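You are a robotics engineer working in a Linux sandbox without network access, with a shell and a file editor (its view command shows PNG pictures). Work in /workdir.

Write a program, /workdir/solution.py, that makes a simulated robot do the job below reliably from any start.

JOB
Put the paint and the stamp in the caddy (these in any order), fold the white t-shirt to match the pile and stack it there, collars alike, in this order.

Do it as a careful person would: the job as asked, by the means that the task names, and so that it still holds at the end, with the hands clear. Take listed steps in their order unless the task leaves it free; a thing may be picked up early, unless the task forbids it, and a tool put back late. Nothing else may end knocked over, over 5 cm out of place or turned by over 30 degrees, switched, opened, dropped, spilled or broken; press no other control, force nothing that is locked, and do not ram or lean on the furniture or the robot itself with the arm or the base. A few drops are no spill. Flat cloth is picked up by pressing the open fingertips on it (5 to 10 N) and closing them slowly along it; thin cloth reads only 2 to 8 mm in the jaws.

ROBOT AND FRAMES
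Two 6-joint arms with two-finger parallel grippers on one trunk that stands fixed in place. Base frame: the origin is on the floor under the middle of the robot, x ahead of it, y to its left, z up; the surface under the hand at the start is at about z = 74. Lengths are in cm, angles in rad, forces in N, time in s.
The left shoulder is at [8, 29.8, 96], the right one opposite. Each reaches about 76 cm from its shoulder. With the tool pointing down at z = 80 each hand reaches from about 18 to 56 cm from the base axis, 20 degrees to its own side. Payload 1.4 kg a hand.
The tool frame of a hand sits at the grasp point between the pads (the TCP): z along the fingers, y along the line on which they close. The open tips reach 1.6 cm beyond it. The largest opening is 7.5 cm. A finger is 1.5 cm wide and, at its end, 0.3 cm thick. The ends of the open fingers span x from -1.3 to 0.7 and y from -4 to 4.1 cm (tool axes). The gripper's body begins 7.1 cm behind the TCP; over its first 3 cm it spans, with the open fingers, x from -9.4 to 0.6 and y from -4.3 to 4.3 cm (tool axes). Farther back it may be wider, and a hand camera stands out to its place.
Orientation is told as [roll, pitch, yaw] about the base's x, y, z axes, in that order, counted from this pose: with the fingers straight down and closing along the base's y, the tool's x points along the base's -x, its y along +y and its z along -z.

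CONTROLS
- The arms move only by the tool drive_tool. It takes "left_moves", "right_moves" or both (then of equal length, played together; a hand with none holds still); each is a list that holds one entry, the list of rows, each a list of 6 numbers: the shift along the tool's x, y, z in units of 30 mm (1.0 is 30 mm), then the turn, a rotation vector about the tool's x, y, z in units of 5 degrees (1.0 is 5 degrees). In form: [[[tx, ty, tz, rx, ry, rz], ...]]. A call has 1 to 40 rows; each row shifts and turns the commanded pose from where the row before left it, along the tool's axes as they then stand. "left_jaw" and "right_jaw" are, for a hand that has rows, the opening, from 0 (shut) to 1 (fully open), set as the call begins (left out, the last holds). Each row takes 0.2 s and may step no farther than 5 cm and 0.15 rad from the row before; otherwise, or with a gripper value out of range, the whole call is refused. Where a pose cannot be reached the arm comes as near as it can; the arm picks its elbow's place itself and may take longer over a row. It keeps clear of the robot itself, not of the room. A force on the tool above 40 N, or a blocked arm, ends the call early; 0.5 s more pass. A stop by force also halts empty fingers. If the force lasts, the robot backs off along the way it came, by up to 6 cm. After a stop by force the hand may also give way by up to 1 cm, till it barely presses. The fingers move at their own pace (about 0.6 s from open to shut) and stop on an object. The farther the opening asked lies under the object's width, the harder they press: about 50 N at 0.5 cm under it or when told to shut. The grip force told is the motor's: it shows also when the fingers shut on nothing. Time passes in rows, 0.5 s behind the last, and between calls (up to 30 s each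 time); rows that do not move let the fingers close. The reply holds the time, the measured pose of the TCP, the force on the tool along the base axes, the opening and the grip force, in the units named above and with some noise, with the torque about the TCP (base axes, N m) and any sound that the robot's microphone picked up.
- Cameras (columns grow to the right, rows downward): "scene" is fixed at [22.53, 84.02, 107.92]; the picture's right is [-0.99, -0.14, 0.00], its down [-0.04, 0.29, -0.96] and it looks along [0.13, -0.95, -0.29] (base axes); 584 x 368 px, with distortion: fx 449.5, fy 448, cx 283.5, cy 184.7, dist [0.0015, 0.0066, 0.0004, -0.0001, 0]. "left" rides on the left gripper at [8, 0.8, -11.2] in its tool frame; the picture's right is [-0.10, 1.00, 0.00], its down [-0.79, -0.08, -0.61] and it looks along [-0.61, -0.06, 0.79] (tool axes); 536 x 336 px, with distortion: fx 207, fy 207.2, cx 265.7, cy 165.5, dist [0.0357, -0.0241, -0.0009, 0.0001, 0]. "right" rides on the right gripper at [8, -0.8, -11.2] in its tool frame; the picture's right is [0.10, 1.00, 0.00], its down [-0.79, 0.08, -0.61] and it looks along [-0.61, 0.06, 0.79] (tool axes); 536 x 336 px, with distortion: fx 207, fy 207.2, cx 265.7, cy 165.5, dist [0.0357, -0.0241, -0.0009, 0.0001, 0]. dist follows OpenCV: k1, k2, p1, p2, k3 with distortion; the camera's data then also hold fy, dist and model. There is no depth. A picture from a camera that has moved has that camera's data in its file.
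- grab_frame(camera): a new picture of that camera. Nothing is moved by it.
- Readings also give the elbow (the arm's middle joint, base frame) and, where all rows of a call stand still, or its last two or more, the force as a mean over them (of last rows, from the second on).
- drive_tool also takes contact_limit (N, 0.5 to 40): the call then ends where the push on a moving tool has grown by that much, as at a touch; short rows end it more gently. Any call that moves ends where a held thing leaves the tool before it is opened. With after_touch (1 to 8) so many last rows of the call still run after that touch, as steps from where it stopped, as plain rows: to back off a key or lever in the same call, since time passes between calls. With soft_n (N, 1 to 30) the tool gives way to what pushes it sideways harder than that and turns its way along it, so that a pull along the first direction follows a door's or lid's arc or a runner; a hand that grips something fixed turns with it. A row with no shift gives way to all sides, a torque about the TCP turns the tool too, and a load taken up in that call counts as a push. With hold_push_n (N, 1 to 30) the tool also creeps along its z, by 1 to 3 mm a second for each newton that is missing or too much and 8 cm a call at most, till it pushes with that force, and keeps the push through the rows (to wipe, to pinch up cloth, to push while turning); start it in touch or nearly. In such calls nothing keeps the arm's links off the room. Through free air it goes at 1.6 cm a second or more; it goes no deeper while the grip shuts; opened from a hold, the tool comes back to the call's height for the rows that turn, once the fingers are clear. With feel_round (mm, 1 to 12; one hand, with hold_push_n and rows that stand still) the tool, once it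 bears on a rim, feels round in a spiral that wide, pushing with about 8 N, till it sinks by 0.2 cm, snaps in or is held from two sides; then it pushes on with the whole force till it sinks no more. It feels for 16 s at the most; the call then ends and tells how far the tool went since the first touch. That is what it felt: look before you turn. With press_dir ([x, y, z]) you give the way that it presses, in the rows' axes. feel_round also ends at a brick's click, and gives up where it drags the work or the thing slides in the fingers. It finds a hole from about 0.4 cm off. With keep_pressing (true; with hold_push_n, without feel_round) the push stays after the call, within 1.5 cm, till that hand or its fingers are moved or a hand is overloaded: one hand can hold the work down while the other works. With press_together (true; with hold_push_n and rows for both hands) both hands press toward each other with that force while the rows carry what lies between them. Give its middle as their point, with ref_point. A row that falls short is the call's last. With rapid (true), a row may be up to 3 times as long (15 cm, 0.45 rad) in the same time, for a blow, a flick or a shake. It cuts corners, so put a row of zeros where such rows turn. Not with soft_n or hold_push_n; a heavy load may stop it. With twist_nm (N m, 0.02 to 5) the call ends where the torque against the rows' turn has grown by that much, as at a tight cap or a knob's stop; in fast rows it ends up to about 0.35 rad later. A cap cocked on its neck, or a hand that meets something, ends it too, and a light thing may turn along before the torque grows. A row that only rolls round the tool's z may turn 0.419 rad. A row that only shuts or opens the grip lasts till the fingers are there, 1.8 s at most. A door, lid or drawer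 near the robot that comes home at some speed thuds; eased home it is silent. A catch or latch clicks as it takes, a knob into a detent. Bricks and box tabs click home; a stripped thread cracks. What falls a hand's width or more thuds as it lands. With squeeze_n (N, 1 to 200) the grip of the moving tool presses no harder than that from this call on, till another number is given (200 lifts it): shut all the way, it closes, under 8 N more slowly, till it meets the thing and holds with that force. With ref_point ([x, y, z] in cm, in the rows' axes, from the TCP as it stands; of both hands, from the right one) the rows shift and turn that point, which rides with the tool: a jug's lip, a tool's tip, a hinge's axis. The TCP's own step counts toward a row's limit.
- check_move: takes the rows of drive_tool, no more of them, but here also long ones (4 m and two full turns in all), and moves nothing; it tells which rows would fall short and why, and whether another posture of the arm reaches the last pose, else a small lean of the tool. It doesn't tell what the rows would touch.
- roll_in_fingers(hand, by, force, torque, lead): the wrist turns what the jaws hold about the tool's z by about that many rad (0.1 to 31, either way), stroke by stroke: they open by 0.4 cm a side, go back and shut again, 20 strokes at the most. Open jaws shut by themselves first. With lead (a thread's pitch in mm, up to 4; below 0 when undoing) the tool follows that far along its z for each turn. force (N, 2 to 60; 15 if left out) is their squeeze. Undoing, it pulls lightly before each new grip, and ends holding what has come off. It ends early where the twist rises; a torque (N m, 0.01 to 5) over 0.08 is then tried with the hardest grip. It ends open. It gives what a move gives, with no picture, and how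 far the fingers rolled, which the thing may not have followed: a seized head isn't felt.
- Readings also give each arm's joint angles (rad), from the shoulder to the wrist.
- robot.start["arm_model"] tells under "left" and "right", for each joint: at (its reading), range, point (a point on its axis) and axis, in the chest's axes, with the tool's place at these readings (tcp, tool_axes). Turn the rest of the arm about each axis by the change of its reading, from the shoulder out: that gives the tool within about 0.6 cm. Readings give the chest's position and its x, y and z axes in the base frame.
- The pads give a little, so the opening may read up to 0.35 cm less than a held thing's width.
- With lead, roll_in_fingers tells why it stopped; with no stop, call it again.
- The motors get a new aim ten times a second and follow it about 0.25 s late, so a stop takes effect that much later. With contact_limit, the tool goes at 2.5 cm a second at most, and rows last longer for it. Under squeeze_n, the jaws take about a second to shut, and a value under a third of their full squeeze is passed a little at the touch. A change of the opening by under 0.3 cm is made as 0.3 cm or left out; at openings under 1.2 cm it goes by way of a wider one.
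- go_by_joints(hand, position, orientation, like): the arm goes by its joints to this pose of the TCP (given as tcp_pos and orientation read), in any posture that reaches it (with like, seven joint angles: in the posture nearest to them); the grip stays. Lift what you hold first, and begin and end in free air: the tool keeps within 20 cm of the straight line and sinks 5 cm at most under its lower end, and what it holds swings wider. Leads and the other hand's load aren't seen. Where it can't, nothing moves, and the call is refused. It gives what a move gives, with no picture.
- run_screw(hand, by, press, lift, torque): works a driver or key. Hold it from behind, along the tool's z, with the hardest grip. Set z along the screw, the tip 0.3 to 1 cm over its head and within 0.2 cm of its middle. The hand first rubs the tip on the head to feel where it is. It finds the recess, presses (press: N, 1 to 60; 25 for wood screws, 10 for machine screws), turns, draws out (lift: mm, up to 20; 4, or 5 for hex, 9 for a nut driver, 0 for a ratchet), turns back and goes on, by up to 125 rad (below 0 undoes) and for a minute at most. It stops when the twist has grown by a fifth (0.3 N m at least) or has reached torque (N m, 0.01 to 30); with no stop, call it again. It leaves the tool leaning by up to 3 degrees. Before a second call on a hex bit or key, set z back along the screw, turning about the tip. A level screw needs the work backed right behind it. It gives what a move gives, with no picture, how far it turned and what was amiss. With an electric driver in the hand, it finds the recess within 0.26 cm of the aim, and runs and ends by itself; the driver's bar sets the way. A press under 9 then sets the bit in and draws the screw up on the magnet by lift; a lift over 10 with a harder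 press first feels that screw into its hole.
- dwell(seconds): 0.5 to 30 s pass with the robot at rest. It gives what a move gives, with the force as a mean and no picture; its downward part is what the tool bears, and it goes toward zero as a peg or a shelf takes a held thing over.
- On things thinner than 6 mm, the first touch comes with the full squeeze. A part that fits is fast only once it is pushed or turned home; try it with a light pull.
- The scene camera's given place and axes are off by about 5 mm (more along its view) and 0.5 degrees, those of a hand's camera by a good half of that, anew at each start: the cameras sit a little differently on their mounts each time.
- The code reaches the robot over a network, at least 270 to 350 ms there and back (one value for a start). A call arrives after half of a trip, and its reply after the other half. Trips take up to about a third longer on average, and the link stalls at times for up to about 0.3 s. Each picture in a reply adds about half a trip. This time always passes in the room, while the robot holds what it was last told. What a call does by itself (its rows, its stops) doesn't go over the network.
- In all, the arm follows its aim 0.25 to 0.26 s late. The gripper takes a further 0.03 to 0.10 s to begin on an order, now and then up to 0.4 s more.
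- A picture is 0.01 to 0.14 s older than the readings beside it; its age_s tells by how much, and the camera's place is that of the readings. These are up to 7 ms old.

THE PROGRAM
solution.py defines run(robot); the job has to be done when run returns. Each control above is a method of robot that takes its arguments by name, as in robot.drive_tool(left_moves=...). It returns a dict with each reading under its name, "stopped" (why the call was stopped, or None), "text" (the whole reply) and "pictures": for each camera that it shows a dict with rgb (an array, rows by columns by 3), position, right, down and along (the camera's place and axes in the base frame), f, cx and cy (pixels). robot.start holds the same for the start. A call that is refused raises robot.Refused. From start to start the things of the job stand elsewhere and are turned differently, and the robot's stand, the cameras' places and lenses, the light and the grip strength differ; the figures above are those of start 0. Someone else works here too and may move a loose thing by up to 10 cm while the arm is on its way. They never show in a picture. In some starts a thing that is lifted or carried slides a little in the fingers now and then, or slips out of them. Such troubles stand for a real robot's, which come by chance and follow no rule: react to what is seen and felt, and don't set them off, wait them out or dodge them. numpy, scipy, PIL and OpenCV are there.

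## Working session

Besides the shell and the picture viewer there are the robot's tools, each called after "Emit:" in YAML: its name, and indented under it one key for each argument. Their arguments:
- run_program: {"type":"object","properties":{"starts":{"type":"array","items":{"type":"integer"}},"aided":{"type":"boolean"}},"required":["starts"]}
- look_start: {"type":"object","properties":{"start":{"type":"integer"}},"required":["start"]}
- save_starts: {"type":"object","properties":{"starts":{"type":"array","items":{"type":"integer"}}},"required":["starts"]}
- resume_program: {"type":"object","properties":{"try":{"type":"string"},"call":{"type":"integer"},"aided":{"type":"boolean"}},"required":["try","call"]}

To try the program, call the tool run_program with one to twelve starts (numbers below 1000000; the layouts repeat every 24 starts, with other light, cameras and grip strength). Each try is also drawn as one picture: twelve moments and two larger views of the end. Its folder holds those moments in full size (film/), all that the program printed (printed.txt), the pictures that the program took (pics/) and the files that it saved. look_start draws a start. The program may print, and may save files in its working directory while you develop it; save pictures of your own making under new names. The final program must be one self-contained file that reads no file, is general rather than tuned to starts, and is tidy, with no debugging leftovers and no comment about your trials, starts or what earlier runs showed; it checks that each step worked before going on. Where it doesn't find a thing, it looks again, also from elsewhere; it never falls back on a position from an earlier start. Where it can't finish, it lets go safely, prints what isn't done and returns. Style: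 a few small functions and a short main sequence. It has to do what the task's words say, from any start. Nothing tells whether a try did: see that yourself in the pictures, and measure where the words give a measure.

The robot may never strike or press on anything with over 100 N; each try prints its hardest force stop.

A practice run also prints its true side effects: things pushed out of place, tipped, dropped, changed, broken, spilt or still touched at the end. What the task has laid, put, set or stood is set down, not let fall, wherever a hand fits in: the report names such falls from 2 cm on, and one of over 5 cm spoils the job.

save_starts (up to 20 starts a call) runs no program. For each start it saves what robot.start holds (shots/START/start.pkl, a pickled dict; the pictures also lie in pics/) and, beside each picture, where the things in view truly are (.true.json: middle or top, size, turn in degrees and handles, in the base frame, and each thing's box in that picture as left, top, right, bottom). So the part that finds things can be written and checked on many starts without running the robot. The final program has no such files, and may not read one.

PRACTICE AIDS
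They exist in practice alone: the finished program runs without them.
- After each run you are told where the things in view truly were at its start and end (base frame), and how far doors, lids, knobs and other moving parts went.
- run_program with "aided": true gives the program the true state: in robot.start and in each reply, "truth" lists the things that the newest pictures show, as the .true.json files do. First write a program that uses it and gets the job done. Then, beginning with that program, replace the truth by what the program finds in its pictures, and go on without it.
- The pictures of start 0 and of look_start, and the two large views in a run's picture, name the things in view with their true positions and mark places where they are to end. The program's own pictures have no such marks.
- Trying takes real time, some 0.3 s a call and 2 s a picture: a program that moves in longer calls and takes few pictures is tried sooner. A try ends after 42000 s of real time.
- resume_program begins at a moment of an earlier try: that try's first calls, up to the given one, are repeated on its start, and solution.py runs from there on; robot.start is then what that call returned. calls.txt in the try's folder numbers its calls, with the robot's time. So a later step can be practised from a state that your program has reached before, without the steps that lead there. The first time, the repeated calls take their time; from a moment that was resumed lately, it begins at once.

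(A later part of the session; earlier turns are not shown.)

```bash
sed -n 1090,1620p /workdir/solution.py
```

```text
def expect(rig, places, within):
    for hand, place in places.items():
        if np.linalg.norm(tips(rig, hand) - place) > within:
            raise Missed(f"the {hand} hand fell short")


def press_on(rig, spots, width, force=6.0):
    """Set open fingertips down; spots hold a place and tool axes for each hand."""
    def poses(height):
        return {h: tips_at(xy, ground(rig, xy) + height, R) for h, (xy, R) in spots.items()}

    idle = {h: parked(h) for h in HANDS if h not in spots and not holding(rig, h)}
    rig.travel(poses(3.5) | idle, jaws={h: width for h in spots})
    expect(rig, {h: [*xy, ground(rig, xy) + 3.5] for h, (xy, R) in spots.items()}, 2.5)
    rig.move({h: [pose] for h, pose in poses(2).items()}, step=2.5)
    touch = {h: rig.as_read(h, pose) for h, pose in poses(0).items()}
    rig.drive({h: [between(rig.aim[h], p, 0.5), p] + [pressed(h, p, force * k / 3) for k in (1, 2, 3)]
               for h, p in touch.items()}, pressing=True)


def pinch(rig, spots, width=3.5):
    """Press open fingertips on cloth, shut them and lift a little; a hand that comes up empty presses again, harder."""
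    for force in (6.0, 9.0):
        press_on(rig, spots, width, force)
        rig.grip({h: 0 for h in spots}, rows=1)
        rig.move({h: [tips_at(xy, ground(rig, xy) + 2.5, R)] for h, (xy, R) in spots.items()}, step=1.2,
                 jaws={h: 0 for h in spots})
        spots = {h: spot for h, spot in spots.items() if not holding(rig, h)}
        if not spots:
            return
    raise Missed("a pinch is empty")


def holding(rig, hand):
    return 0.05 < rig.opening(hand) < 2.0


def span(rig):
    return np.linalg.norm(tips(rig, "left") - tips(rig, "right"))


def twist_of(hand, pose):
    """How far a tool is turned about its own axis from its arm's heading."""
    across = perp(way(azimuth(hand, pose[0]))) @ (pose[1] @ DOWN)[:2]
    return float(np.arctan2(across[0], across[1]))


def carrying_options(hand, point, twist, lean):
    """Cost and pose of ways to have the fingertips at a point (x, y, height), leaning outward as wished."""
    bearing = azimuth(hand, point)
    return [(0.03 * abs(tilt - lean) + 0.15 * abs(roll),
             tips_at(point, point[2], turn(np.r_[way(bearing), 0] * roll) @ attitude(bearing + twist, tilt, bearing)))
            for tilt in np.arange(-0.6, 1.9, 0.1) for roll in (0, -0.3, 0.3)]


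def kept_options(hand, points, grips):
    """The same for one of two hands that should keep their grips as they are against the line between them."""
    point, R = points[hand], turn(UP * bearing_of(points)) @ grips[hand]
    twist = twist_of(hand, (point, R))
    R = turn(UP * (np.clip(twist, -1.8, 1.8) - twist)) @ R
    return [(0.1 * abs(tilt) + 0.05 * abs(roll),
             tips_at(point, point[2], turn(roll * unit(np.cross(R[:, 1], UP))) @ R @ turn([0, tilt, 0])))
            for tilt in np.linspace(-1.2, 1.2, 17) for roll in np.linspace(-1.2, 1.2, 17)]


def sweep(rig, paths, yaws=None, lean=0.3, grips=None, step=3.5, within=5.0, **options):
    """Carry what the hands hold along paths of (x, y, height), in step, turning them to some yaws or keeping their grips."""
    paths = {h: np.vstack([tips(rig, h), path]) for h, path in paths.items()}
    lengths = np.max([np.linalg.norm(np.diff(path, axis=0), axis=1) for path in paths.values()], 0)
    marks = np.r_[0, np.cumsum(lengths)]
    first = {h: twist_of(h, rig.pose(h)) for h in paths}
    last = {h: np.clip(wrap(yaws[h] - azimuth(h, paths[h][-1])) if yaws else first[h], -1.8, 1.8) for h in paths}
    stops = []
    for s in np.concatenate([np.linspace(a, b, 2 + int((b - a) / 12))[1:] for a, b in zip(marks, marks[1:])]):
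        points = {h: np.array([np.interp(s, marks, c) for c in path.T]) for h, path in paths.items()}
        twists = {h: first[h] + s / marks[-1] * (last[h] - first[h]) for h in paths}
        stops.append(choose(rig, {h: kept_options(h, points, grips) if grips else carrying_options(h, points[h], twists[h], lean)
                                  for h in paths}, 2.0)[0])
    rig.move({h: [poses[h] for poses in stops] for h in paths}, step=step, swing=0.14, **options)
    expect(rig, {h: path[-1] for h, path in paths.items()}, within)
    if not all(holding(rig, h) for h in paths):
        raise Missed("the cloth has slipped out")


def lay(rig, site, half, path, yaws=None, **options):
    """Carry the line of cloth between the hands till it lies across a site, and along a path of (ahead, height) there."""
    now = {h: tips(rig, h) for h in HANDS}
    first, turned = bearing_of(now), bearing_of(site.ends(0, half)) - bearing_of(now)
    start, goal = (now["left"] + now["right"]) / 2, np.r_[site(path[0][0], 0), path[0][1]]
    stops = []
    for share in np.linspace(0, 1, 2 + int(max(abs(turned) / 0.4, np.linalg.norm(goal - start) / 15)))[1:]:
        middle = start + [share, share, share ** 0.5 if goal[2] > start[2] else share] * (goal - start)
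        width = span(rig) / 2 + share ** 0.5 * (abs(half) - span(rig) / 2)
        stops.append((Site(middle[:2], first + share * turned).ends(0, width), middle[2]))
    stops += [(site.ends(ahead, half), height) for ahead, height in path[1:]]
    yaws = yaws or {h: twist_of(h, rig.pose(h)) + azimuth(h, now[h]) + turned for h in HANDS}
    sweep(rig, {h: [(*places[h], height) for places, height in stops] for h in HANDS}, yaws, pressing=True, **options)


def let_go(rig, hands, width=3.5):
    rig.grip({h: width for h in hands}, rows=1, squeeze_n=200)
    rig.move({h: [rig.raised(h, rig.pose(h), min(rig.pose(h)[0][2] + rise, TABLE + 50)) for rise in (2, 8)] for h in hands})


# ---------------------------------------------------------------- seeing the shirt

class Sight:
    """The shirt from above."""

    def __init__(self, rig, views, near, height=0.5):
        reach = 19 if height > PILE.height else 42
        self.views, self.grid = views, Grid(np.array(near[:2]) - reach, np.array(near[:2]) + reach, 0.25)
        self.hues, self.seen = from_above(views, self.grid, height)
        inside = rig.table.grid.value(rig.table.inside, self.grid.xy)
        self.on_table = inside > 0.3
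        cloth = white(self.hues) & (self.seen > 0) & self.on_table
        # The floor is as pale as the shirt, and a strip of it may show inside the table's edge.
        cloth &= (inside > 2) | self.grid.opened(cloth, 1.25)
        plain = largest(self.grid.closed(self.grid.opened(cloth, 0.5), 0.75))
        dotted = self.grid.opened(self.grid.closed(cloth & convex(plain), 1.25), 1.0)
        self.mask = ndimage.binary_fill_holes(largest(plain | dotted))
        self.cells = self.grid.xy[self.mask]
        self.area = len(self.cells) * self.grid.cell ** 2
        self.middle = self.cells.mean(0) if self.area else np.array(near[:2])

    def blind_spot(self):
        """The middle of the largest patch on or beside the shirt that no picture shows well."""
        blind = (self.grid.distance(self.mask) < 2) & (self.seen < 0.011) & self.on_table & (self.grid.xy[..., 0] > 18)
        blind = largest(blind)
        return self.grid.xy[blind].mean(0) if blind.sum() * self.grid.cell ** 2 > 3 else None

    def hull(self):
        return cv2.approxPolyDP(cv2.convexHull(self.cells.astype(np.float32)), 1.8, True)[:, 0].astype(float)

    def outline(self):
        """Places all round the edge, about 1 cm apart."""
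        edge = cv2.findContours(self.mask.astype(np.uint8), cv2.RETR_EXTERNAL, cv2.CHAIN_APPROX_NONE)[0][0]
        return self.grid.place(edge[::4, 0, ::-1])

    def corner(self, direction, inset=1.9):
        """Where to pinch the corner that sticks out farthest in a direction, and the heading in which it points."""
        if not self.area:
            raise Missed("no cloth where it was expected")
        far = self.cells @ direction
        tip = self.cells[(far > far.max() - 0.3) & (np.linalg.norm(self.cells - self.cells[np.argmax(far)], axis=1) < 3)].mean(0)
        outward = unit(tip - self.cells[np.linalg.norm(self.cells - tip, axis=1) < 4.5].mean(0))
        return tip - inset * outward, heading(outward)

    def sharpness(self, xy, radius=5.0):
        """The share of the surroundings of a place that isn't cloth."""
        return 1 - (np.linalg.norm(self.cells - xy, axis=1) < radius).sum() * (self.grid.cell / radius) ** 2 / np.pi

    def emblem(self):
        """The middle of the print on the chest; None if it doesn't show."""
        spots = printed(self.grid, self.hues, self.mask)
        return spots.mean(0) if len(spots) * self.grid.cell ** 2 > 5 else None

    def extent(self, site, aside):
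        """From where to where ahead the shirt reaches, along a line that runs to the side of a site."""
        ahead, beside = site.local(self.cells).T
        ahead = ahead[abs(beside - aside) < 0.6]
        return (ahead.min(), ahead.max()) if len(ahead) else (0.0, 0.0)

    def sides(self, site, levels):
        """The same across a site, at some distances ahead."""
        return np.array([self.extent(Site(site.origin, site.angle + np.pi / 2), -ahead) for ahead in levels])


def see_shirt(rig, near, height=0.5):
    """Take pictures until the whole shirt has been seen."""
    views, spot = [], near
    for twist in (0.0, 0.0, 0.7, -0.7, 0.0, 1.2, -1.2):
        hand = nearer(spot)
        pose = vantage(rig, hand, spot, 36, twist)
        if pose is not None:
            rig.travel({hand: pose, other(hand): parked(other(hand))}, jaws={hand: 7.5})
            views.append(rig.look(hand))
        sight = Sight(rig, views, near, height)
        spot = sight.blind_spot()
        if spot is None:
            break
    return sight


def find_shirt(rig):
    """See the shirt where it was left, or else look for it all over the table."""
    for _ in range(3):
        near, sight = rig.shirt, see_shirt(rig, rig.shirt)
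        rig.shirt = sight.middle if sight.area > 120 else largest_white(rig, tour(rig)).mean(0)
        if sight.area > 120 and np.linalg.norm(sight.middle - near) < 16:
            return sight
    raise Failed("the shirt was not found")


def largest_white(rig, views):
    """The places of the table that the largest white thing covers."""
    grid = rig.table.grid
    hues, seen = from_above(views, grid, 2)
    cells = grid.xy[largest(grid.opened(white(hues) & (seen > 0) & (rig.table.inside > 1), 1.5))]
    if not len(cells):
        raise Failed("the shirt was not found")
    return cells


def body_of(sight):
    """The likeliest frame at the middle of the hem that faces the collar, and its flaw: under 1 if the shirt lies open."""
    hull, levels, found = sight.hull(), np.arange(7, 20, 2.0), [(None, np.inf)]
    for site in [Site((a + b) / 2, heading(perp(b - a))) for a, b in zip(hull, np.roll(hull, -1, 0)) if np.linalg.norm(b - a) > 16]:
        for _ in range(3):
            site = Site(site(np.median([sight.extent(site, b)[0] for b in range(-9, 10, 3)]), 0), site.angle)
            slope, offset = np.polyfit(levels, sight.sides(site, levels).mean(1), 1)
            site = Site(site(0, offset), site.angle + np.arctan(slope))
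        widths, sleeves = np.diff(sight.sides(site, levels)), np.abs(sight.sides(site, range(22, 44))).max(0)
        hems, tops = np.transpose([sight.extent(site, b) for b in (-8, -4, 0, 4, 8)])
        flaws = np.abs(widths - 31).max() / 2.5, np.ptp(hems) / 2.5, (31.5 - tops.min()) / 2.5, (20 - sleeves.min()) / 3
        found.append((site, max(flaws)))
    return min(found, key=lambda option: option[1])


def loose_corners(sight):
    """For a shirt that lies folded once: the corner that is likely a sleeve, the apex, and 1 if the first is the left one
    as seen from the hem, else -1.  None for a heap."""
    hull = sight.hull()
    a, b = max(zip(hull, np.roll(hull, -1, 0)), key=lambda side: np.linalg.norm(side[1] - side[0]))
    base = Site((a + b) / 2, heading(perp(b - a)))
    tops, ends = ({side: sight.corner(unit(side * base.aside + lead * base.ahead)) for side in (1, -1)} for lead in (1.7, 0.25))
    hem = max(ends, key=lambda side: base.local(tops[side][0])[0] + 10 * sight.sharpness(ends[side][0], 14))
    if np.linalg.norm(b - a) > 34 and base.local(tops[hem][0])[0] > 14 and np.linalg.norm(tops[hem][0] - ends[-hem][0]) > 20:
        return ends[-hem], tops[hem], -hem
    return None


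# ---------------------------------------------------------------- choosing where to work

def off_shelf(xy):
    x, y = xy[..., 0] - 16, abs(xy[..., 1]) - 43.5
    return np.hypot(np.maximum(x, 0), np.maximum(y, 0)) + np.minimum(np.maximum(x, y), 0)


class Space:
    """By how many cm places on the table are free, or within the reach of a hand."""

    def __init__(self, rig, without=(), also=()):
        self.grid, self.inside = rig.table.grid, rig.table.inside
        posts = [p for name, p in rig.obstacles.items() if name not in without] + [thing.posts() for thing in also]
        posts = np.vstack([np.zeros(4)] + posts)
        distance, nearest = cKDTree(posts[:, :2]).query(self.grid.xy)
        self.clear = self.grid.distance(distance - posts[nearest, 2] < 2) + 2
        self.open = np.minimum.reduce([self.inside, self.clear - 1, off_shelf(self.grid.xy) - 2])

    def free(self, xy):
        return self.grid.value(self.open + 30, xy) - 30

    def reach(self, hand, xy, height=0.0, yaw=None):
        """For fingertips at a height; a pinch whose yaw is set can't lean as far outward."""
        radius, farthest = np.linalg.norm(xy - BASE[hand][:2], axis=-1), np.interp(height, [0, 8, 23, 45, 60], [64, 72, 74, 71, 61])
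        if yaw is not None:
            farthest = np.minimum(farthest, 55 + 18 * abs(np.cos(yaw - azimuth(hand, xy))))
        wrist = xy + (BASE[hand][:2] - xy) * (0.5 - 23.5 / np.maximum(radius, 47))[..., None]
        margins = [farthest - radius, radius - 18, 2 * (off_shelf(wrist) - 8)]
        return np.minimum.reduce(margins + [self.grid.value(self.clear, xy) - 5] * (height < 12))

    def both(self, places, height=0.0, yaw=None):
        """For both hands at once, whose arms, seen from above, have to stay apart."""
        left, right = ([BASE[h][:2] + share * (places[h] - BASE[h][:2]) for share in (0.4, 0.6, 0.8, 1)] for h in HANDS)
        return np.min([np.linalg.norm(a - b, axis=-1) - 8 for a in left for b in right]
                      + [20 * (2.0 - abs(bearing_of(places))), (places["left"] - places["right"])[..., 1] + 12]
                      + [self.reach(h, places[h], height, yaw) for h in HANDS], 0)

    def push(self, touches):
        """For either hand that pushes along sites, with its fingers leaning back."""
        xy = touches.origin
        return np.max([np.minimum(self.reach(h, touches(-3, 0)), 53.5 + 10 * np.cos(touches.angle - azimuth(h, xy))
                                  - np.linalg.norm(xy - BASE[h][:2], axis=-1)) for h in HANDS], 0)

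    def ranked(self, margins, angles=np.arange(36) * np.pi / 18, cost=lambda sites: 0, count=1):
        """The sites that leave the widest margins, and how tight each is."""
        x, y, angle = np.meshgrid(np.arange(10, 78, 2.0), np.arange(-74, 62, 2.0), angles)
        sites = Site(np.column_stack([x.ravel(), y.ravel()]), angle.ravel())
        tight = tightness(margins(sites)).sum(0) + cost(sites)
        order = np.argsort(tight)[:count]
        return sites[order], tight[order]

    def best(self, *arguments, **options):
        sites, tight = self.ranked(*arguments, **options)
        return sites[0], tight[0]


def tightness(margins):
    """Near 0 for a wide margin, over 1 for one that is missing."""
    return np.exp(-np.clip(margins, -60, 60) / 2.5)


def route(space, thing, goal):
    """A thing at seven places on its way to a goal; the way keeps clear of everything else, with a bend at the fourth."""
    stops, posts = np.vstack([goal.xy, space.grid.xy[::4, ::4].reshape(-1, 2)]), thing.posts()
    costs = 0.02 * np.linalg.norm(stops - goal.xy, axis=1)
    for end in (thing.xy, goal.xy):
        places = end + np.linspace(0, 1, 9)[:, None, None] * (stops - end)
        overlap = (posts[:, 2] - space.free(places[..., None, :] + posts[:, :2] - thing.xy)).max(-1)
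        costs = costs + np.linalg.norm(stops - end, axis=1) * (1 + 0.5 * np.maximum(overlap, 0).mean(0))
    bend = stops[np.argmin(costs)]
    places = np.vstack([np.linspace(thing.xy, bend, 4), np.linspace(bend, goal.xy, 4)[1:]])
    gone = np.cumsum(np.r_[0, np.linalg.norm(np.diff(places, axis=0), axis=1) + 1e-6])
    return [Thing(thing.kind, [*xy, thing.yaw + s / gone[-1] * wrap(goal.yaw - thing.yaw)]) for xy, s in zip(places, gone)]


TRAIL = 36.0


def trail_site(rig, hand):
    """Where one hand can draw the hanging shirt out along the table, and the other pinch its tail."""
    space, picker = Space(rig), other(hand)
    return space.best(lambda s: [space.reach(hand, s(0, 0), 56), space.reach(hand, s(TRAIL, 0), 20)]
                      + [space.both({hand: s(TRAIL, 0), picker: s(a, 0)}, 20) - 6 for a in (4, 12)]
                      + [space.reach(picker, s(a, 0)) - 3 for a in (2, 12)]
                      + [space.free(s(a, b)) for a, b in ((-3, 0), (10, 10), (10, -10), (TRAIL, 8), (TRAIL, -8))])[0]


class Drape:
    """A way to lay cloth out behind the line between the hands.

    Its outline is given as (ahead, half width), the next pinches as (ahead, aside) for both hands, all from that line;
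    of pinches that are a choice, one will do.  A side is 1 if the left hand is on the left of the way that the hands go, else -1.
    """

    def __init__(self, width, outline, pinches=(), choice=False, yaw=None, path=None, widest=58):
        self.width, self.widest, self.length = width, widest, -outline[0][0]
        self.pinches, self.choice, self.yaw = pinches, choice, yaw
        self.path = path or [(-self.length - 6, self.length + 4), (4 - self.length, self.length - 6), (-5, 3), (0, 1)]
        self.rows = [[(a, b) for b in np.linspace(-1, 1, 7) * np.interp(a, *np.transpose(outline))]
                     for a in np.linspace(-self.length, 3, 6)]

    def covers(self, site):
        return [site(*point) for row in self.rows for point in row]

    def margins(self, space, s, side):
        yaw, start = None if self.yaw is None else s.angle + self.yaw, [(self.path[0][0], b) for b in (-12, -4, 4, 12)]
        pinches = [space.both({h: s(a, side * b) for h, (a, b) in zip(HANDS, pair)}, 0, yaw) for pair in self.pinches]
        return ([space.both(s.ends(a, side * self.width / 2), height) for a, height in (self.path[0], (0, 0))]
                + [np.min([space.free(s(*point)) for point in row], 0) for row in self.rows + [start]]
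                + ([np.max(pinches, 0), np.maximum(np.min(pinches, 0), -3)] if self.choice else pinches))

    def place(self, space, cost=lambda sites, side: 0, sides=(1, -1)):
        """The best site, how tight it is, and the side."""
        return min(((*space.best(lambda s: self.margins(space, s, side), cost=lambda s: cost(s, side)), side) for side in sides),
                   key=lambda option: option[1])


BY_DIAGONAL = Drape(49, [(-31, 13), (-15, 20), (0, 26)], [((0, 25), (-30, -12)), ((-30, 12), (0, -25))])
BY_SLEEVES = Drape(46, [(-34, 16), (-20, 16), (-9, 21), (0, 24)], [((-12, 14), (-12, -14))], yaw=np.pi / 2)
BY_HEM = Drape(29, [(-42, 8), (-36, 23), (-28, 22), (-14, 16), (0, 16)], [((-19, 14), (-19, -14))], yaw=np.pi / 2)
# By a hem corner and the sleeve above it, for each hand that may hold the sleeve.
BY_SIDE = {h: Drape(36, [(-38, 15), (-30, 20), (0, 20)], list(permutations([(0, 17 * k), (-38, 11 * k)])), choice=True)
           for h, k in zip(HANDS, (1, -1))}
# Slack, so that each hand can reach the corner that the other one held.
TO_SWAP = Drape(37, [(-24, 15), (0, 20)], [((0, -18), (0, 18))], path=[(-20, 38), (-22, 20), (-5, 3), (0, 1)], widest=38)
# A steep landing would tuck the hem under.
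BY_MIDDLE = Drape(29, [(-21, 16), (-12, 22), (-3, 20), (0, 17)], path=[(-31.5, 23.5), (-23.5, 18), (-6, 3.5), (0, 1)])

# The last fold: the hands hold the halved shirt along a line beside its middle, and go (outward, height) over the pile.
FOLD_LINE = 7.4
ZIGZAG = [(2.4, 32.3), (-19.1, 9.3), (-11, 7.5), (-4, 3), (0, 1)]


class Stacking:
    """How the shirt gets on the pile: on which side it is held (1: its left), and which hand has the collar end (1: left)."""

    def __init__(self, side, collar, home):
        self.side, self.collar, self.half, self.home = side, collar, -9.0 * side * collar, home
        # Where the pile's end lies under the robot's shelf, the shirt has to stay a little short of it.
        self.ahead = -0.4 if off_shelf(home.site(-10, 0)) < 0 else -2.0

    def rim(self, pile):
        """The frame, facing outward, of the line on the pile at which the hands end."""
        return Site(pile(self.ahead, 6.0 * self.side), pile.angle + self.side * np.pi / 2)

    def line(self, crease):
        """The places of the hands on a shirt that was halved at a site."""
        return {h: crease(-10 - 9 * k * self.collar, -FOLD_LINE * self.side) for h, k in zip(HANDS, (1, -1))}

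    def piles(self, space):
        """Places near its home at which both hands get over the pile and can push it back, and how tight they are."""
        home = self.home

        def margins(s):
            back = Site(s.origin, np.arctan2(*(home.xy - s.origin).T[::-1]))
            return ([space.both(self.rim(s).ends(a, self.half), PILE.height + z) for a, z in (ZIGZAG[0], ZIGZAG[1], ZIGZAG[-1])]
                    + [space.free(s(a, b)) + 1 for a in (-11, 11) for b in (-9, 9)]
                    + [space.reach("right", s.origin) - 4, off_shelf(s.origin) - 21]
                    + [np.maximum(space.push(Site(back(-10, 0), back.angle)) + 1, 8 - 2 * np.linalg.norm(s.origin - home.xy, axis=1))])

        return space.ranked(margins, [home.yaw], lambda s: 0.1 * np.linalg.norm(s.origin - home.xy, axis=1), 120)

    def creases(self, space, side, angle, pile):
        """The same for halving a shirt whose collar points at an angle, so that the hands can take it on to the pile."""
        def margins(s):
            line, goals = self.line(s), self.rim(pile).ends(0, self.half)
            twists = [easier_yaw(h, line[h], goals[h], s.angle + np.pi / 2, bearing_of(goals) - bearing_of(line))[1] for h in HANDS]
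            return BY_MIDDLE.margins(space, s, side) + [space.both(line, 0, s.angle + np.pi / 2), 10 * (2.3 - np.maximum(*twists))]

        return space.ranked(margins, cost=lambda s: sum(wrap(s.angle + np.pi - a) ** 2 for a in (angle, pile.angle)), count=1500)

    def place(self, rig, side, angle):
        """Choose both, so that the pile doesn't meet the halved shirt on its way; return how tight that is."""
        home = self.home
        piles, for_pile = self.piles(Space(rig, without=["pile"]))
        creases, for_shirt = self.creases(Space(rig), -side, angle, piles[0])
        cloth = home.site.local(np.array(BY_MIDDLE.covers(creases)))
        gaps = [np.min([(abs(cloth - place) - [11.5, 9.5]).max(-1) for place in (goal, 0.7 * goal)], (0, 1))
                for goal in home.site.local(piles.origin)]
        tight = for_pile[:, None] + for_shirt + 2 * tightness(gaps)
        i, j = np.unravel_index(np.argmin(tight), tight.shape)
        self.pile, self.crease = Thing(PILE, [*piles.origin[i], home.yaw]), creases[j]
        return tight[i, j]


def plan_opening(rig):
    """Where to lay the shirt by its sleeves, with its collar about as on the pile; how tight that is, and the side."""
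    return BY_SLEEVES.place(Space(rig), lambda s, side: wrap(s.angle - rig.home.yaw) ** 2)


def plan_drape(rig, drape, bearing=None):
    """The same for any drape: the open shirt lies alike by its hem and its sleeves, the rest with little turning of the hands."""
    if drape not in (BY_SLEEVES, BY_HEM):
        return drape.place(Space(rig), lambda s, side: 0 if bearing is None else 0.3 * (bearing_of(s.ends(0, side)) - bearing) ** 2)
    cuffs, tight, side = plan_opening(rig)
    if drape is BY_SLEEVES:
        return cuffs, tight, side
    return drape.place(Space(rig), lambda s, side: wrap(s.angle + np.pi - cuffs.angle) ** 2, [-side])


def plan_stacking(rig, side, angle):
    """The best way to the pile for a shirt that was laid open with a side and its collar at an angle; how tight it is."""
    plans = [Stacking(*signs, rig.home) for signs in product((1, -1), repeat=2)]
    return min(((plan, plan.place(rig, side, angle)) for plan in plans), key=lambda option: option[1])


def workplace(rig):
    """How tight the whole folding is as things stand, and the places on the table that it takes up."""
    cuffs, for_opening, side = plan_opening(rig)
    plan, for_stacking = plan_stacking(rig, side, cuffs.angle)
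    tight, used = for_opening + for_stacking, BY_SLEEVES.covers(cuffs) + BY_MIDDLE.covers(plan.crease)
    used += [post[:2] for pile in route(Space(rig, without=["pile"]), rig.home, plan.pile) for post in pile.posts()]
    for drape, weight in ((BY_DIAGONAL, 1), (TO_SWAP, 1), (BY_HEM, 0.5), (BY_SIDE["left"], 0.2), (BY_SIDE["right"], 0.2)):
        site, more, _ = plan_drape(rig, drape)
        tight, used = tight + weight * more, used + drape.covers(site)
    return tight, used


# ---------------------------------------------------------------- moving the caddy and the pile aside, and back

LOAD = ("caddy", "stamp", "paint")


def parking(rig):
    """A place to which one hand can slide the caddy out of the way of the folding; where it stands, if that is as good."""
    caddy, space = rig.things[CADDY], Space(rig, without=LOAD)
    options = [(workplace(rig)[0] - 1, caddy)]
    with rig.ignoring(*LOAD):
        tight, used = workplace(rig)
    for hand in HANDS:
        site, more = space.best(lambda s: [cKDTree(used).query(s.origin)[0] - 13, space.free(s.origin) - 7,
                                           space.reach(hand, s.origin) - 6],
                                [0.0], lambda s: 0.03 * np.linalg.norm(s.origin - caddy.xy, axis=1))
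        goal = Thing(CADDY, [*site.origin, caddy.yaw + azimuth(hand, site.origin) - azimuth(hand, caddy.xy)])
        with rig.minding(rig.heap, 6):
            options.append((tight + more + 200 * max(0.02 - plan_caddy(rig, goal)[0], 0), goal))
    return min(options, key=lambda option: option[0])[1]


def plan_slide(rig, thing, goal, holds, height, width, moving):
    """The room, the hand and the poses of the best way to slide a thing to a goal, by one of some holds (ahead, aside, yaw)."""
    way_there, plans = route(Space(rig, without=moving), thing, goal), []
    for hand, (ahead, aside, yaw), tilt in product(HANDS, holds, np.arange(-0.1, 0.85, 0.1)):
        poses = [tips_at(t.site(ahead, aside), height, attitude(t.yaw + yaw, tilt)) for t in way_there]
        with rig.ignoring(*moving):
            room = min(rig.room(hand, pose, width) for pose in poses[1:] + [(p + 3 * UP, R) for p, R in poses[::6]])
        with rig.ignoring(thing.kind.name):
            room_at_start = rig.room(hand, poses[0], width)
        effort = 0.02 * (abs(tilt - 0.2) + abs(twist_of(hand, poses[3])) + 0.3 * abs(ahead))
        plans.append((3 * min(room, 0.1) + min(room_at_start, 0.05) - effort, room, hand, poses))
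    return max(plans, key=lambda plan: plan[0])[1:]


def plan_caddy(rig, goal):
    return plan_slide(rig, rig.things[CADDY], goal, list(product((-1.5, 0, 1.5), (-4.15, 4.15), (0, np.pi))), 1.8, 2.6, LOAD)


def slide_caddy(rig, goal):
    """Take the caddy by the middle of a long wall and slide it, till it stands at a goal."""
    for _ in range(5):
        if rig.things[CADDY].near(goal, 2.5, 0.25):
            return
        _, hand, poses = plan_caddy(rig, goal)
        p, R = poses[0]
        above = rig.raised(hand, poses[0], p[2] + 10)
        rig.travel({hand: above, other(hand): parked(other(hand))}, jaws={hand: 2.6})
        rig.settle({hand: above})
        if rig.move({hand: [(p + 3 * UP, R), (p, R)]}, step=1.5):
            rig.grip({hand: 0}, rows=4, squeeze_n=15)
            if holding(rig, hand):
                rig.move({hand: [(q + 0.2 * UP, Q) for q, Q in poses[1:]]}, step=1.5, swing=0.06)
        rig.grip({hand: 2.6}, squeeze_n=200)
        p, R = rig.pose(hand)
        rig.move({hand: [rig.raised(hand, (p, R), p[2] + rise) for rise in (4, 11)]}, step=2)
        see_caddy(rig, goal)
    if not rig.things[CADDY].near(goal, 4.0, 0.4):
        raise Failed("the caddy could not be moved")


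def see_caddy(rig, expected):
    """Find the caddy, whose ends look alike, and what is in it."""
    caddy = locate(rig, CADDY, expected.xy)
    rig.note(Thing(CADDY, [*caddy.xy, expected.yaw + wrap(2 * (caddy.yaw - expected.yaw)) / 2]))
    for kind in (STAMP, PAINT):
        locate(rig, kind, caddy.xy)


def plan_drag(rig, pile, goal):
    """Where to press on the pile, the hand and its poses.

    The pile swings in behind the fingers: pressed to one side of its way, it turns back to the goal's heading.
    """
    beyond = Thing(PILE, [*(goal.xy + 2.2 * unit(goal.xy - pile.xy)), goal.yaw])
    wished, plans = heading(goal.xy - pile.xy) - np.clip(1.5 * wrap(goal.yaw - pile.yaw), -1.2, 1.2), []
    for off in (0, 0.5, -0.5):
        lead = pile.site.local(pile.xy + 3.5 * way(wished + off)) + [0.7, 0]
        holds = [(*lead, k * np.pi / 6) for k in range(12)]
        room, hand, poses = plan_slide(rig, pile, beyond, holds, PILE.height, 0.0, ["pile"])
        plans.append((room - 0.03 * abs(off), pile.site(*lead), hand, poses))
```

```bash
sed -n 1620,2123p /workdir/solution.py
```

```text
        plans.append((room - 0.03 * abs(off), pile.site(*lead), hand, poses))
        if room > 0.05:
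            break
    return max(plans, key=lambda plan: plan[0])[1:]


def drag_pile(rig, goal, within=3.0):
    """Press on the bare pile ahead of its middle and draw it along, till it lies at a goal; tell whether it does."""
    for _ in range(4):
        if rig.things[PILE].near(goal, within, np.pi):
            break
        spot, hand, poses = plan_drag(rig, rig.things[PILE], goal)
        press_on(rig, {hand: (spot, poses[0][1])}, 0.0)
        rows = [between(a, b, share) for a, b in zip(poses, poses[1:])
                for share in np.linspace(0, 1, 1 + rows_for(a, b, 1.3, 0.1))[1:]]
        rig.drive({hand: [pressed(hand, rig.as_read(hand, pose), 6.0) for pose in rows]}, pressing=True)
        rig.aim[hand] = rig.read(hand)
        let_go(rig, [hand], 0.0)
        see_again(rig, goal)
    return rig.things[PILE].near(goal, 4.7, 0.48)


def see_again(rig, expected):
    """Find the bare pile near where it should have got to, with more pictures if few of its edges show; or else anywhere."""
    views = []
    for twists, edges in (((-0.6, 0.6), 14), ((-1.3, 0, 1.3), 0)):
        views += look_at(rig, expected.xy, twists)
        found = find(views, PILE, rig.table, expected)
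        if found and found.misfit < 0.8 and found.edges > edges and found.near(expected, 12, np.pi):
            return rig.note(found)
    return locate(rig, PILE, found and found.xy)


# ---------------------------------------------------------------- pushing the pile back with the shirt on it

# The way that each push goes, counted from the collar; how far it passes beside the middle; its length.
BEARING, LEVER, STROKE = np.transpose(list(product(np.arange(4) * np.pi / 2, np.linspace(-4, 4, 5), (0.8, 1.6, 3, 5, 8))))


def pushed(stacks, strokes=STROKE):
    """For each of some stacks and each push: where the fingers touch, facing the way they go, and where the stack gets to."""
    bearing, lever, stroke = (np.tile(values, len(stacks.angle)) for values in (BEARING, LEVER, strokes))
    before = stacks[np.arange(len(bearing)) // len(BEARING)]
    frames = Site(before.origin, before.angle + bearing)
    return (Site(frames(-10.2 - np.cos(2 * bearing)[:, None], lever[:, None]), frames.angle),
            Site(frames(stroke[:, None], -(0.07 * lever * stroke)[:, None]), before.angle - 0.014 * lever * stroke))


def misplacement(stacks, home):
    """Low while stacks lie as good as at their home, and steep beyond that."""
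    off, turned = np.linalg.norm(stacks.origin - home.xy, axis=1), abs(wrap(stacks.angle - home.yaw))
    return 0.1 * off + 0.5 * turned + np.logaddexp(0, (off - 4.2) / 0.3) + np.logaddexp(0, (turned - 0.4) / 0.04)


def rubbing(space, stacks, outline, stroke=0.0):
    """By how much the outline of the shirt on stacks is too near to the robot's shelf or to a thing, for a push of some length."""
    points = np.array([stacks(*point) for point in outline])
    gaps = np.minimum(off_shelf(points), space.grid.value(space.clear, points) - 2).min(0)
    return 1.5 * np.maximum(0.4 + 0.2 * stroke - gaps, 0)


def rate_pushes(space, stacks, home, outline):
    """For each push on a stack, by how much the best series of pushes that begins with it is better than doing nothing."""
    now = misplacement(stacks, home) + rubbing(space, stacks, outline, 1.0)
    spent, firsts, best = np.zeros(1), None, np.full(len(STROKE), np.inf)
    for _ in range(12):
        (touches, stacks), midway = pushed(stacks), pushed(stacks, np.where(STROKE > 4, STROKE / 2, STROKE))[1]
        margins, left = space.push(touches), misplacement(stacks, home)
        spent = np.repeat(spent, len(STROKE)) + 0.2 + 0.005 * left + tightness(margins + 2)
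        firsts = np.arange(len(STROKE)) if firsts is None else np.repeat(firsts, len(STROKE))
        order = np.flatnonzero(margins > 0)[np.argsort((spent + left)[margins > 0])]
        cells = np.round(np.column_stack([stacks.origin, 12 * stacks.angle])[order] / 1.2) @ [1e6, 1e3, 1]
        keep = order[np.sort(np.unique(cells, return_index=True)[1])[:600]]
        stacks, firsts, strokes = stacks[keep], firsts[keep], STROKE[keep % len(STROKE)]
        spent = spent[keep] + np.maximum(*[rubbing(space, s, outline, strokes) for s in (stacks, midway[keep])])
        np.minimum.at(best, firsts, spent + left[keep])
    return now - best


def push_stack(rig, touch, stroke):
    """Push with shut fingertips low on the stack's side, the fingers leaning away from it; false if no hand can."""
    plans = []
    for hand, askew, lean in product(HANDS, np.linspace(-1.6, 1.6, 9), (0.3, 0.15, 0.0)):
        R = attitude(touch.angle + np.pi + askew, lean + 0.3 * abs(np.sin(askew)), touch.angle)
        poses = [tips_at(touch(ahead, 0), 0.2, R) for ahead in (-3.8, -1.2, stroke - 0.3)]
        with rig.ignoring("pile"):
            room = min(rig.room(hand, pose, 0.0) for pose in poses[::2])
        plans.append((20 * min(room, 0.03) + min(room, 0.1) + 0.3 * lean - 0.02 * abs(askew), room, hand, poses))
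    _, room, hand, (start, near, end) = max(plans, key=lambda plan: plan[0])
    if room < 0:
        return False
    rig.travel({hand: rig.raised(hand, start, TABLE + 13), other(hand): parked(other(hand))}, jaws={hand: 0})
    rig.move({hand: [start]}, step=2.5)
    rig.settle({hand: start}, 0.6)
    rig.move({hand: [near, end]}, step=1.3)
    back = end[0] + start[0] - near[0], end[1]
    rig.move({hand: [back, rig.raised(hand, back, TABLE + 13)]})
    return True


def face_of(views, site, reach):
    """The pattern of colours on top of the stack, in a square round a site."""
    grid = Grid((-reach, -reach), (reach, reach), 0.25)
    grid.xy = site(grid.xy[..., :1], grid.xy[..., 1:])
    hues, seen = from_above(views, grid, PILE.height + 2.8)
    tint, seen = hues[..., :2], np.dstack([seen > 0] * 2).astype(np.float32)
    return seen * (tint - cv2.GaussianBlur(tint * seen, (0, 0), 6) / (cv2.GaussianBlur(seen, (0, 0), 6) + 1e-3))


def follow(rig, face, expected):
    """Find the stack, by the pattern on its top, near the site where it should have got to."""
    for twists in ((-0.6, 0.6), (-1.3, 0, 1.3)):
        views, fits = look_at(rig, expected.origin, twists), []
        for site in [Site(expected.origin, expected.angle + turned) for turned in np.arange(-0.6, 0.61, 0.03)]:
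            _, fit, _, index = cv2.minMaxLoc(cv2.matchTemplate(face_of(views, site, 20), face, cv2.TM_CCORR))
            fits.append((fit / (face ** 2).sum(), *site(index[1] / 4 - 12, index[0] / 4 - 12), site.angle))
        if max(fits)[0] > 0.25:
            return rig.note(Thing(STACK, max(fits)[1:]))
    raise Failed("the stack was not found")


def push_home(rig, sight):
    """Push the pile, with the shirt that a sight shows on it, back to where it lay."""
    stack, space, home = rig.things[PILE], Space(rig, without=["pile"]), rig.home
    face, outline = face_of(sight.views, stack.site, 8), stack.site.local(sight.outline())
    # By how much the fingers have to go farther, as the last push from the same side has shown.
    slack = np.zeros(len(STROKE))
    for _ in range(24):
        stacks = Site([stack.xy], np.array([stack.yaw]))
        (touches, ends), gains = pushed(stacks), rate_pushes(space, stacks, home, outline)
        worthwhile = [k for k in np.argsort(-gains)[:12] if gains[k] > 0]
        made = next((k for k in worthwhile if push_stack(rig, touches[k], STROKE[k] + slack[k])), None)
        if made is None:
            break
        stack = follow(rig, face, ends[made])
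        short = (ends[made].origin - stack.xy) @ touches[made].ahead
        slack[BEARING == BEARING[made]] = np.clip(slack[made] + 0.6 * short, -0.4, 1.2)
    return stack.near(home, 4.7, 0.48)


# ---------------------------------------------------------------- opening the shirt out

PATIENCE = 3000.0


def put_down(rig):
    """Lay down what cloth the hands hold, let go and take them away."""
    carrying = [h for h in HANDS if holding(rig, h) and tips(rig, h)[2] > 8][:1]
    for hand in sorted(HANDS, key=carrying.count):
        if hand in carrying:
            site = trail_site(rig, hand)
            rig.shirt = site(15, 0)
            with suppress(Missed):
                sweep(rig, {hand: [(*site(4, 0), 48), (*site(26, 0), 3)]})
        let_go(rig, [hand])
        rig.travel({hand: parked(hand)})


@contextmanager
def recovering(rig):
    """If something is missed, put the shirt down and go on."""
    try:
        yield
    except Missed as trouble:
        print(f"Trying again: {trouble}")
        put_down(rig)


def take_corner(rig, sight, attempt):
    """Pinch a corner of the shirt that sticks out and is easy to reach; return the hand that has it."""
    plans = []
    for xy, yaw in (sight.corner(way(attempt + k * 2 * np.pi / 5), 2.6) for k in range(5)):
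        spots, room = max((plan_corners(rig, {h: (xy, yaw)}) for h in HANDS), key=lambda plan: plan[1])
        plans.append((5 * min(room, 0.08) + sight.sharpness(xy), spots))
    spots = sorted(plans, key=lambda plan: plan[0])[-1 - attempt % 2][1]
    pinch(rig, spots)
    return next(iter(spots))


def find_tail(rig, hand, site):
    """Where to pinch the end of the shirt that a hand has drawn out from a site; None if it doesn't lie clear of that hand."""
    picker, views, near = other(hand), [], site(8, 0)
    for _ in range(3):
        poses = [pose for twist in (0, 0.6, -0.6, 1.2, -1.2) if (pose := vantage(rig, picker, near, twist=twist))]
        if not poses:
            return None
        rig.travel({picker: max(poses, key=lambda pose: min(6, apart({picker: pose, hand: rig.pose(hand)})))})
        views.append(rig.look(picker))
        sight, before = Sight(rig, views, near), near
        if not sight.area:
            return None
        near, yaw = sight.corner(-site.ahead)
        if (tips(rig, hand)[:2] - near) @ site.ahead < 11:
            return None
        if np.linalg.norm(near - before) < 7:
            break
    return near, yaw


def take_tail(rig, hand):
    """Lift the shirt by one hand and draw it out; the other hand pinches what hung lowest.  Returns how far apart they hold it."""
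    site, picker = trail_site(rig, hand), other(hand)
    rig.shirt = site(8, 0)
    for top, run in ((57, TRAIL), (37, 32)):
        rig.travel({picker: parked(picker)}, jaws={picker: 7.5})
        sweep(rig, {hand: [(*(tips(rig, hand)[:2] + site.origin) / 2, top - 12), (*site.origin, top)]},
              {hand: azimuth(hand, site.origin)}, hold=2)
        sweep(rig, {hand: [(*site(8, 0), top - 7), (*site(run, 0), top - run)]})
        tail = find_tail(rig, hand, site)
        if tail:
            length = np.linalg.norm(tail[0] - tips(rig, hand)[:2]) + tips(rig, hand)[2]
            pinch(rig, plan_corners(rig, {picker: tail})[0])
            return length
    raise Missed("the shirt's tail was not found")


def spread(rig, drape, site, side):
    """Hang the shirt between the hands, widen them till it is taut, and lay it out at a site."""
    rig.shirt = site(-drape.length / 2, 0)
    yaws = {h: easier_yaw(h, xy, xy, heading(unit(xy - site.origin) + site.ahead), 0)[0] for h, xy in site.ends(0, 20 * side).items()}
    for width in np.arange(np.clip(span(rig), min(drape.width - 6, 30), drape.width - 2), drape.widest, 3.5):
        lay(rig, site, side * width / 2, drape.path[:1], yaws, within=9)
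        if width - span(rig) > 2.6:
            break
    lay(rig, site, side * (span(rig) + 0.5) / 2, drape.path[1:], yaws)
    let_go(rig, HANDS)


def lay_by_diagonal(rig, sight, attempt):
    """From any heap to a shirt that lies folded once: what hangs lowest, twice over, are a sleeve and the far hem corner."""
    hand = take_corner(rig, sight, attempt)
    for enough in (47, 45.5, 45.5, 0):
        if take_tail(rig, hand) > enough:
            break
        let_go(rig, [hand])
        hand = other(hand)
    site, _, side = plan_drape(rig, BY_DIAGONAL, bearing_of({h: tips(rig, h) for h in HANDS}))
    spread(rig, BY_DIAGONAL, site, side)


def flopped(sight, body):
    """Whether the collar has flopped over or under, as it does when the shirt hangs by its sleeves; it may hide the print."""
    emblem = sight.emblem()
    return sight.extent(body, 0)[1] < (35 if emblem is None else max(35, body.local(emblem)[0] + 10.8))


def handholds(sight, side, cuffs, last):
    """Corners for both hands, and a drape, by which the shirt gets nearer to lying open and face up; the best first.

    Where that is known, cuffs tell each hand the direction in which its sleeve sticks out.
    """
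    def both_ways(corners, drapes=(BY_SLEEVES, TO_SWAP)):
        return list(zip((dict(zip(HANDS, corners)), dict(zip(HANDS, corners[::-1]))), drapes))

    (body, flaw), loose, shows = body_of(sight), loose_corners(sight), sight.emblem() is not None
    holds = both_ways([sight.corner(cuffs[h]) for h in HANDS]) if cuffs else []
    if flaw < 1.5 or (body and sight.area > 1150):
        facing = side if shows or flopped(sight, body) else -side
        sleeves, hem = ([sight.corner(unit(k * body.aside + lead * body.ahead)) for k in (facing, -facing)] for lead in (0.2, -1))
        by_sleeves, by_hem = both_ways(sleeves), both_ways(hem, (BY_HEM, BY_HEM))
        hem_first = last is not BY_HEM and (flopped(sight, body) or (shows and last is BY_SLEEVES))
        return holds + (by_hem + by_sleeves if hem_first else by_sleeves + by_hem)
    if cuffs or not loose:
        return holds
    if np.linalg.norm(loose[0][0] - loose[1][0]) >= 34:
        return both_ways(loose[:2][::(side if shows else -side) * loose[2]])
    return sorted(both_ways(loose[:2], BY_SIDE.values()), key=lambda hold: -hold[0]["left"][0][1])


def lay_by_corners(rig, holds):
    """Lay the shirt out by the first of some handholds that the hands can reach; return its drape, or None."""
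    for corners, drape in holds:
        spots, room = plan_corners(rig, corners)
        if room > -0.02 and corners["left"][0][1] > corners["right"][0][1] - 14:
            site, _, side = plan_drape(rig, drape, bearing_of({h: xy for h, (xy, _) in corners.items()}))
            pinch(rig, spots)
            rig.cuffs = None
            spread(rig, drape, site, side)
            if drape is TO_SWAP:
                rig.cuffs = {h: unit(xy - site.origin) for h, xy in site.ends(0.4, -side).items()}
            return drape
    return None


def waist_of(sight):
    """The frame of the line on which to halve a shirt that lies open with its face up; None if it doesn't."""
    (body, flaw), emblem = body_of(sight), sight.emblem()
    if flaw >= 1 or emblem is None or flopped(sight, body):
        return None
    # The hem may be turned over, so the collar and the print count.
    return Site(body((sight.extent(body, 0)[1] + body.local(emblem)[0]) / 2 - 14.9, 0), body.angle)


def open_out(rig, side):
    """Handle the shirt till it lies ready for halving; return its sight and its waist."""
    drape, in_a_row = None, 0
    for attempt in range(30):
        sight = find_shirt(rig)
        waist = waist_of(sight)
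        if waist and Space(rig).both(waist.ends(0, 14 * side), 0, waist.angle + np.pi / 2) > -3:
            return sight, waist
        if rig.now["t"] > PATIENCE:
            break
        holds = handholds(sight, side, rig.cuffs, drape) if in_a_row < 7 else []
        drape, in_a_row = None, in_a_row + 1
        with recovering(rig):
            drape = lay_by_corners(rig, holds)
            if not drape:
                rig.cuffs, in_a_row = None, 0
                lay_by_diagonal(rig, sight, attempt)
    raise Failed("the shirt could not be opened out")


# ---------------------------------------------------------------- folding and stacking

def lift_line(rig, places, pull, path, **options):
    """Raise the pinched line, pulled a little taut, along a path of (shift, height); return half its length."""
    middle = (places["left"] + places["right"]) / 2
    sweep(rig, {h: [(*(xy + pull * unit(xy - middle) + shift), height) for shift, height in path] for h, xy in places.items()},
          pressing=True, **options)
    return np.linalg.norm(places["left"] - middle) + pull


def fold_in_half(rig, sight, waist, side):
    """Pinch a ridge across the open shirt and lay it down with the chest on top; return the plan for the rest."""
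    across, plan = Site(waist.origin, waist.angle + np.pi / 2), plan_stacking(rig, side, waist.angle)[0]
    low, high = sight.extent(across, 1.5)
    ends, goals = dict(zip(HANDS, [across(high - 1.3, 0), across(low + 1.3, 0)][::side])), plan.crease.ends(0, -14 * side)
    pinch(rig, plan_line(rig, ends, goals, across.angle)[0], 3.6)
    half = -side * lift_line(rig, ends, 0.6, [(0, 13), (0, 25)], lean=0.1)
    rig.shirt = plan.crease(-11, 0)
    lay(rig, plan.crease, half, BY_MIDDLE.path[:1], lean=0.1, hold=3)
    lay(rig, plan.crease, half, BY_MIDDLE.path[1:], lean=0.1, step=2.5)
    let_go(rig, HANDS, 2.4)
    rig.cuffs = {h: unit(xy - plan.crease(2, 0)) for h, xy in goals.items()}
    return plan


def fold_line(sight, plan, leeway):
    """The places at which the hands take the halved shirt for the last fold; None if its halves don't lie on each other."""
    site, asides, aside, emblem = plan.crease, np.arange(-11, 12, 2.0), -FOLD_LINE * plan.side, sight.emblem()
    if emblem is None:
        return None
    for _ in range(3):
        slope, offset = np.polyfit(asides, [sight.extent(site, b)[1] for b in asides], 1)
        site = Site(site(offset, 0), site.angle - np.arctan(slope))
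        site = Site(site(0, site.local(emblem)[1]), site.angle)
    chest, depths = -site.local(emblem)[0], np.array([-sight.extent(site, b * plan.side)[0] for b in (-7.2, 7.2, -12.4, 12.4)])
    sleeves, middle = np.abs(sight.sides(site, range(-17, -2))).max(0), sight.sides(site, [-1]).mean()
    flaws = [abs(chest - 8.7) / 1.3, (depths.max() - chest - 13.3) / 1.6, (chest + 13.3 - depths[:2].min()) / 1.7, abs(middle) / 1.7,
             (19.5 - sleeves.min()) / 2]
    if max(flaws) > leeway:
        return None
    # Both halves have to be in the pinch; the longer the chest's half, the shorter the hem's, which is hidden.
    depth = min(18.9 - abs(chest - 7.5), depths[2] - 1.2)
    return dict(zip(HANDS, [site(-depth, aside), site(sight.extent(site, aside)[1] - 1.2, aside)][::plan.collar]))


def halve(rig):
    """Open the shirt out and halve it till that has gone well; return its sight, the plan and the places for the last fold."""
    side = plan_opening(rig)[2]
    for attempt in range(6):
        with recovering(rig):
            plan = fold_in_half(rig, *open_out(rig, side), side)
            sight = see_shirt(rig, rig.shirt, 1.0)
            places = fold_line(sight, plan, 1 + 0.2 * attempt)
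            if places:
                return sight, plan, places
    raise Failed("the shirt could not be folded in half")


def plan_last_fold(rig, places, goals):
    """Pinches that lean as the hands will have to at their goals on the pile: turning a pinch would shift the fold."""
    ends, first = {h: np.r_[xy, PILE.height + 1] for h, xy in goals.items()}, plan_line(rig, places, goals, bearing_of(places))[0]
    with rig.ignoring("pile"):
        poses = choose(rig, {h: kept_options(h, ends, grips_of(first)) for h in HANDS}, 2.0)[0]
    tilts = [min(np.arctan2(-poses[h][1][2, 0], -poses[h][1][2, 2]), 0.72) for h in HANDS]
    return plan_line(rig, places, goals, bearing_of(places), tilts)[0]


def fold_onto_pile(rig, plan, places):
    """Lift the halved shirt along a line beside its middle, and lay it on the pile so that both sides go under."""
    rim, outward = plan.rim(rig.things[PILE].site), way(bearing_of(places)) * np.sign(plan.half)
    spots = plan_last_fold(rig, places, rim.ends(0, plan.half))
    pinch(rig, spots, 5.4)
    grips, path = grips_of(spots), np.array(ZIGZAG) + [0, PILE.height]
    half = np.sign(plan.half) * lift_line(rig, places, 0.3, [(-6 * outward, 16), (0, 31), (0, 37)], grips=grips)
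    rig.shirt = rig.things[PILE].xy
    lay(rig, rim, half, path[:1], grips=grips, hold=8)
    lay(rig, rim, half, path[1:2], grips=grips, step=3)
    with rig.ignoring("pile"):
        lay(rig, rim, half, path[2:], grips=grips, step=2.5)
        lags = {h: rim.local(tips(rig, h)[:2])[0] * rim.ahead for h in HANDS}
        sweep(rig, {h: [(*(xy - lags[h]), path[-1, 1])] for h, xy in rim.ends(0, half).items()}, grips=grips, pressing=True)
    let_go(rig, HANDS, 2.6)


def edges_of(sight, site):
    """From where to where ahead a packet reaches, and by how much anything sticks out beyond that."""
    edges = np.median([sight.extent(site, b) for b in range(-6, 7, 2)], 0)
    return edges, np.abs(np.percentile(site.local(sight.cells)[:, 0], (0.2, 99.8)) - edges).max()


def lies_neatly(rig, spare):
    """Whether the shirt covers the pile evenly, in its size and with its print showing in the middle, with some cm to spare."""
    pile = rig.things[PILE].site
    sight = see_shirt(rig, pile.origin, PILE.height + 2)
    low = Sight(rig, sight.views, pile.origin, PILE.height + 0.5)
    if min(sight.area, low.area) < 250 or sight.emblem() is None:
        return False
    edges, beyond = zip(edges_of(low, pile), edges_of(sight, Site(pile.origin, pile.angle + np.pi / 2)))
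    emblem, size = pile.local(sight.emblem()) - np.mean(edges, 1), np.array([[22.3], [18.7]])
    off = max(np.abs(np.diff(edges) - size).max(), np.abs(np.abs(edges) - size / 2).max(), abs(emblem[1]))
    print(f"The folded shirt's size and edges are within {off:.1f} cm of the pile's, and {max(beyond):.1f} cm stick out")
    return off < 2.45 - spare and max(beyond) < 1.55 - spare and emblem[0] < 0.5


def covering(rig, sight):
    """A place for each square cm of the pile that the shirt covers."""
    return np.array([xy for xy in sight.cells[::16] if ground(rig, xy)])


def clear_pile(rig):
    """Take the shirt off the pile if it lies there, and draw the pile out of the way again."""
    for _ in range(4):
        covered = covering(rig, see_shirt(rig, rig.things[PILE].xy, PILE.height + 1))
        if len(covered) < 8:
            break
        middle = covered[np.argmin(np.linalg.norm(covered - covered.mean(0), axis=1))]
        spots = max((plan_corners(rig, {h: (middle, azimuth(h, middle))}) for h in HANDS), key=lambda plan: plan[1])[0]
        with suppress(Missed):
            pinch(rig, spots, 5.0)
            sweep(rig, {h: [(*middle, 45)] for h in spots})
        put_down(rig)
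    see_again(rig, rig.things[PILE])
    drag_pile(rig, rig.home, 5.0)


def fold_and_stack(rig):
    """Fold the shirt onto the pile, which is drawn within the reach of both hands for it."""
    for attempt in range(7):
        if attempt:
            clear_pile(rig)
        sight, plan, places = halve(rig)
        with recovering(rig):
            see_again(rig, rig.things[PILE])
            with rig.minding(sight.cells[::80], 3):
                drag_pile(rig, plan.pile)
            rig.cuffs = None
            fold_onto_pile(rig, plan, places)
            if lies_neatly(rig, 0.15 if rig.now["t"] < PATIENCE / 2 else 0.0):
                return
        if rig.now["t"] > PATIENCE - 500:
            break
    raise Failed("the shirt is not folded neatly on the pile")


# ---------------------------------------------------------------- the job

def put_away(rig):
    with rig.minding(rig.heap, 6):
        stow(rig)


def make_room(rig):
    goal = parking(rig)
    with rig.minding(rig.heap, 6):
        slide_caddy(rig, goal)


def return_pile(rig):
    sight = see_shirt(rig, rig.things[PILE].xy, PILE.height + 2)
    if not (push_home(rig, sight) if len(covering(rig, sight)) > 100 else drag_pile(rig, rig.home)):
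        raise Failed("the pile is not back in its place")


def return_caddy(rig, home):
    see_caddy(rig, rig.things[CADDY])
    slide_caddy(rig, home)
    stow(rig)


def done(rig, step, *arguments):
    """Take a step; if it can't be done, say so and let go safely."""
    try:
        step(rig, *arguments)
        return True
    except (Failed, Missed, rig.robot.Refused) as trouble:
        print(f"Not done ({step.__name__}): {trouble}")
        put_down(rig)
        return False


def run(robot):
    rig = Rig(robot)
    if done(rig, take_stock) and done(rig, put_away):
        caddy = rig.things[CADDY]
        done(rig, make_room)
        done(rig, fold_and_stack)
        done(rig, return_pile)
        done(rig, return_caddy, caddy)
    else:
        print("Not done: the shirt is not folded")
    rig.travel({h: parked(h) for h in HANDS}, jaws={h: 7.5 for h in HANDS})
```

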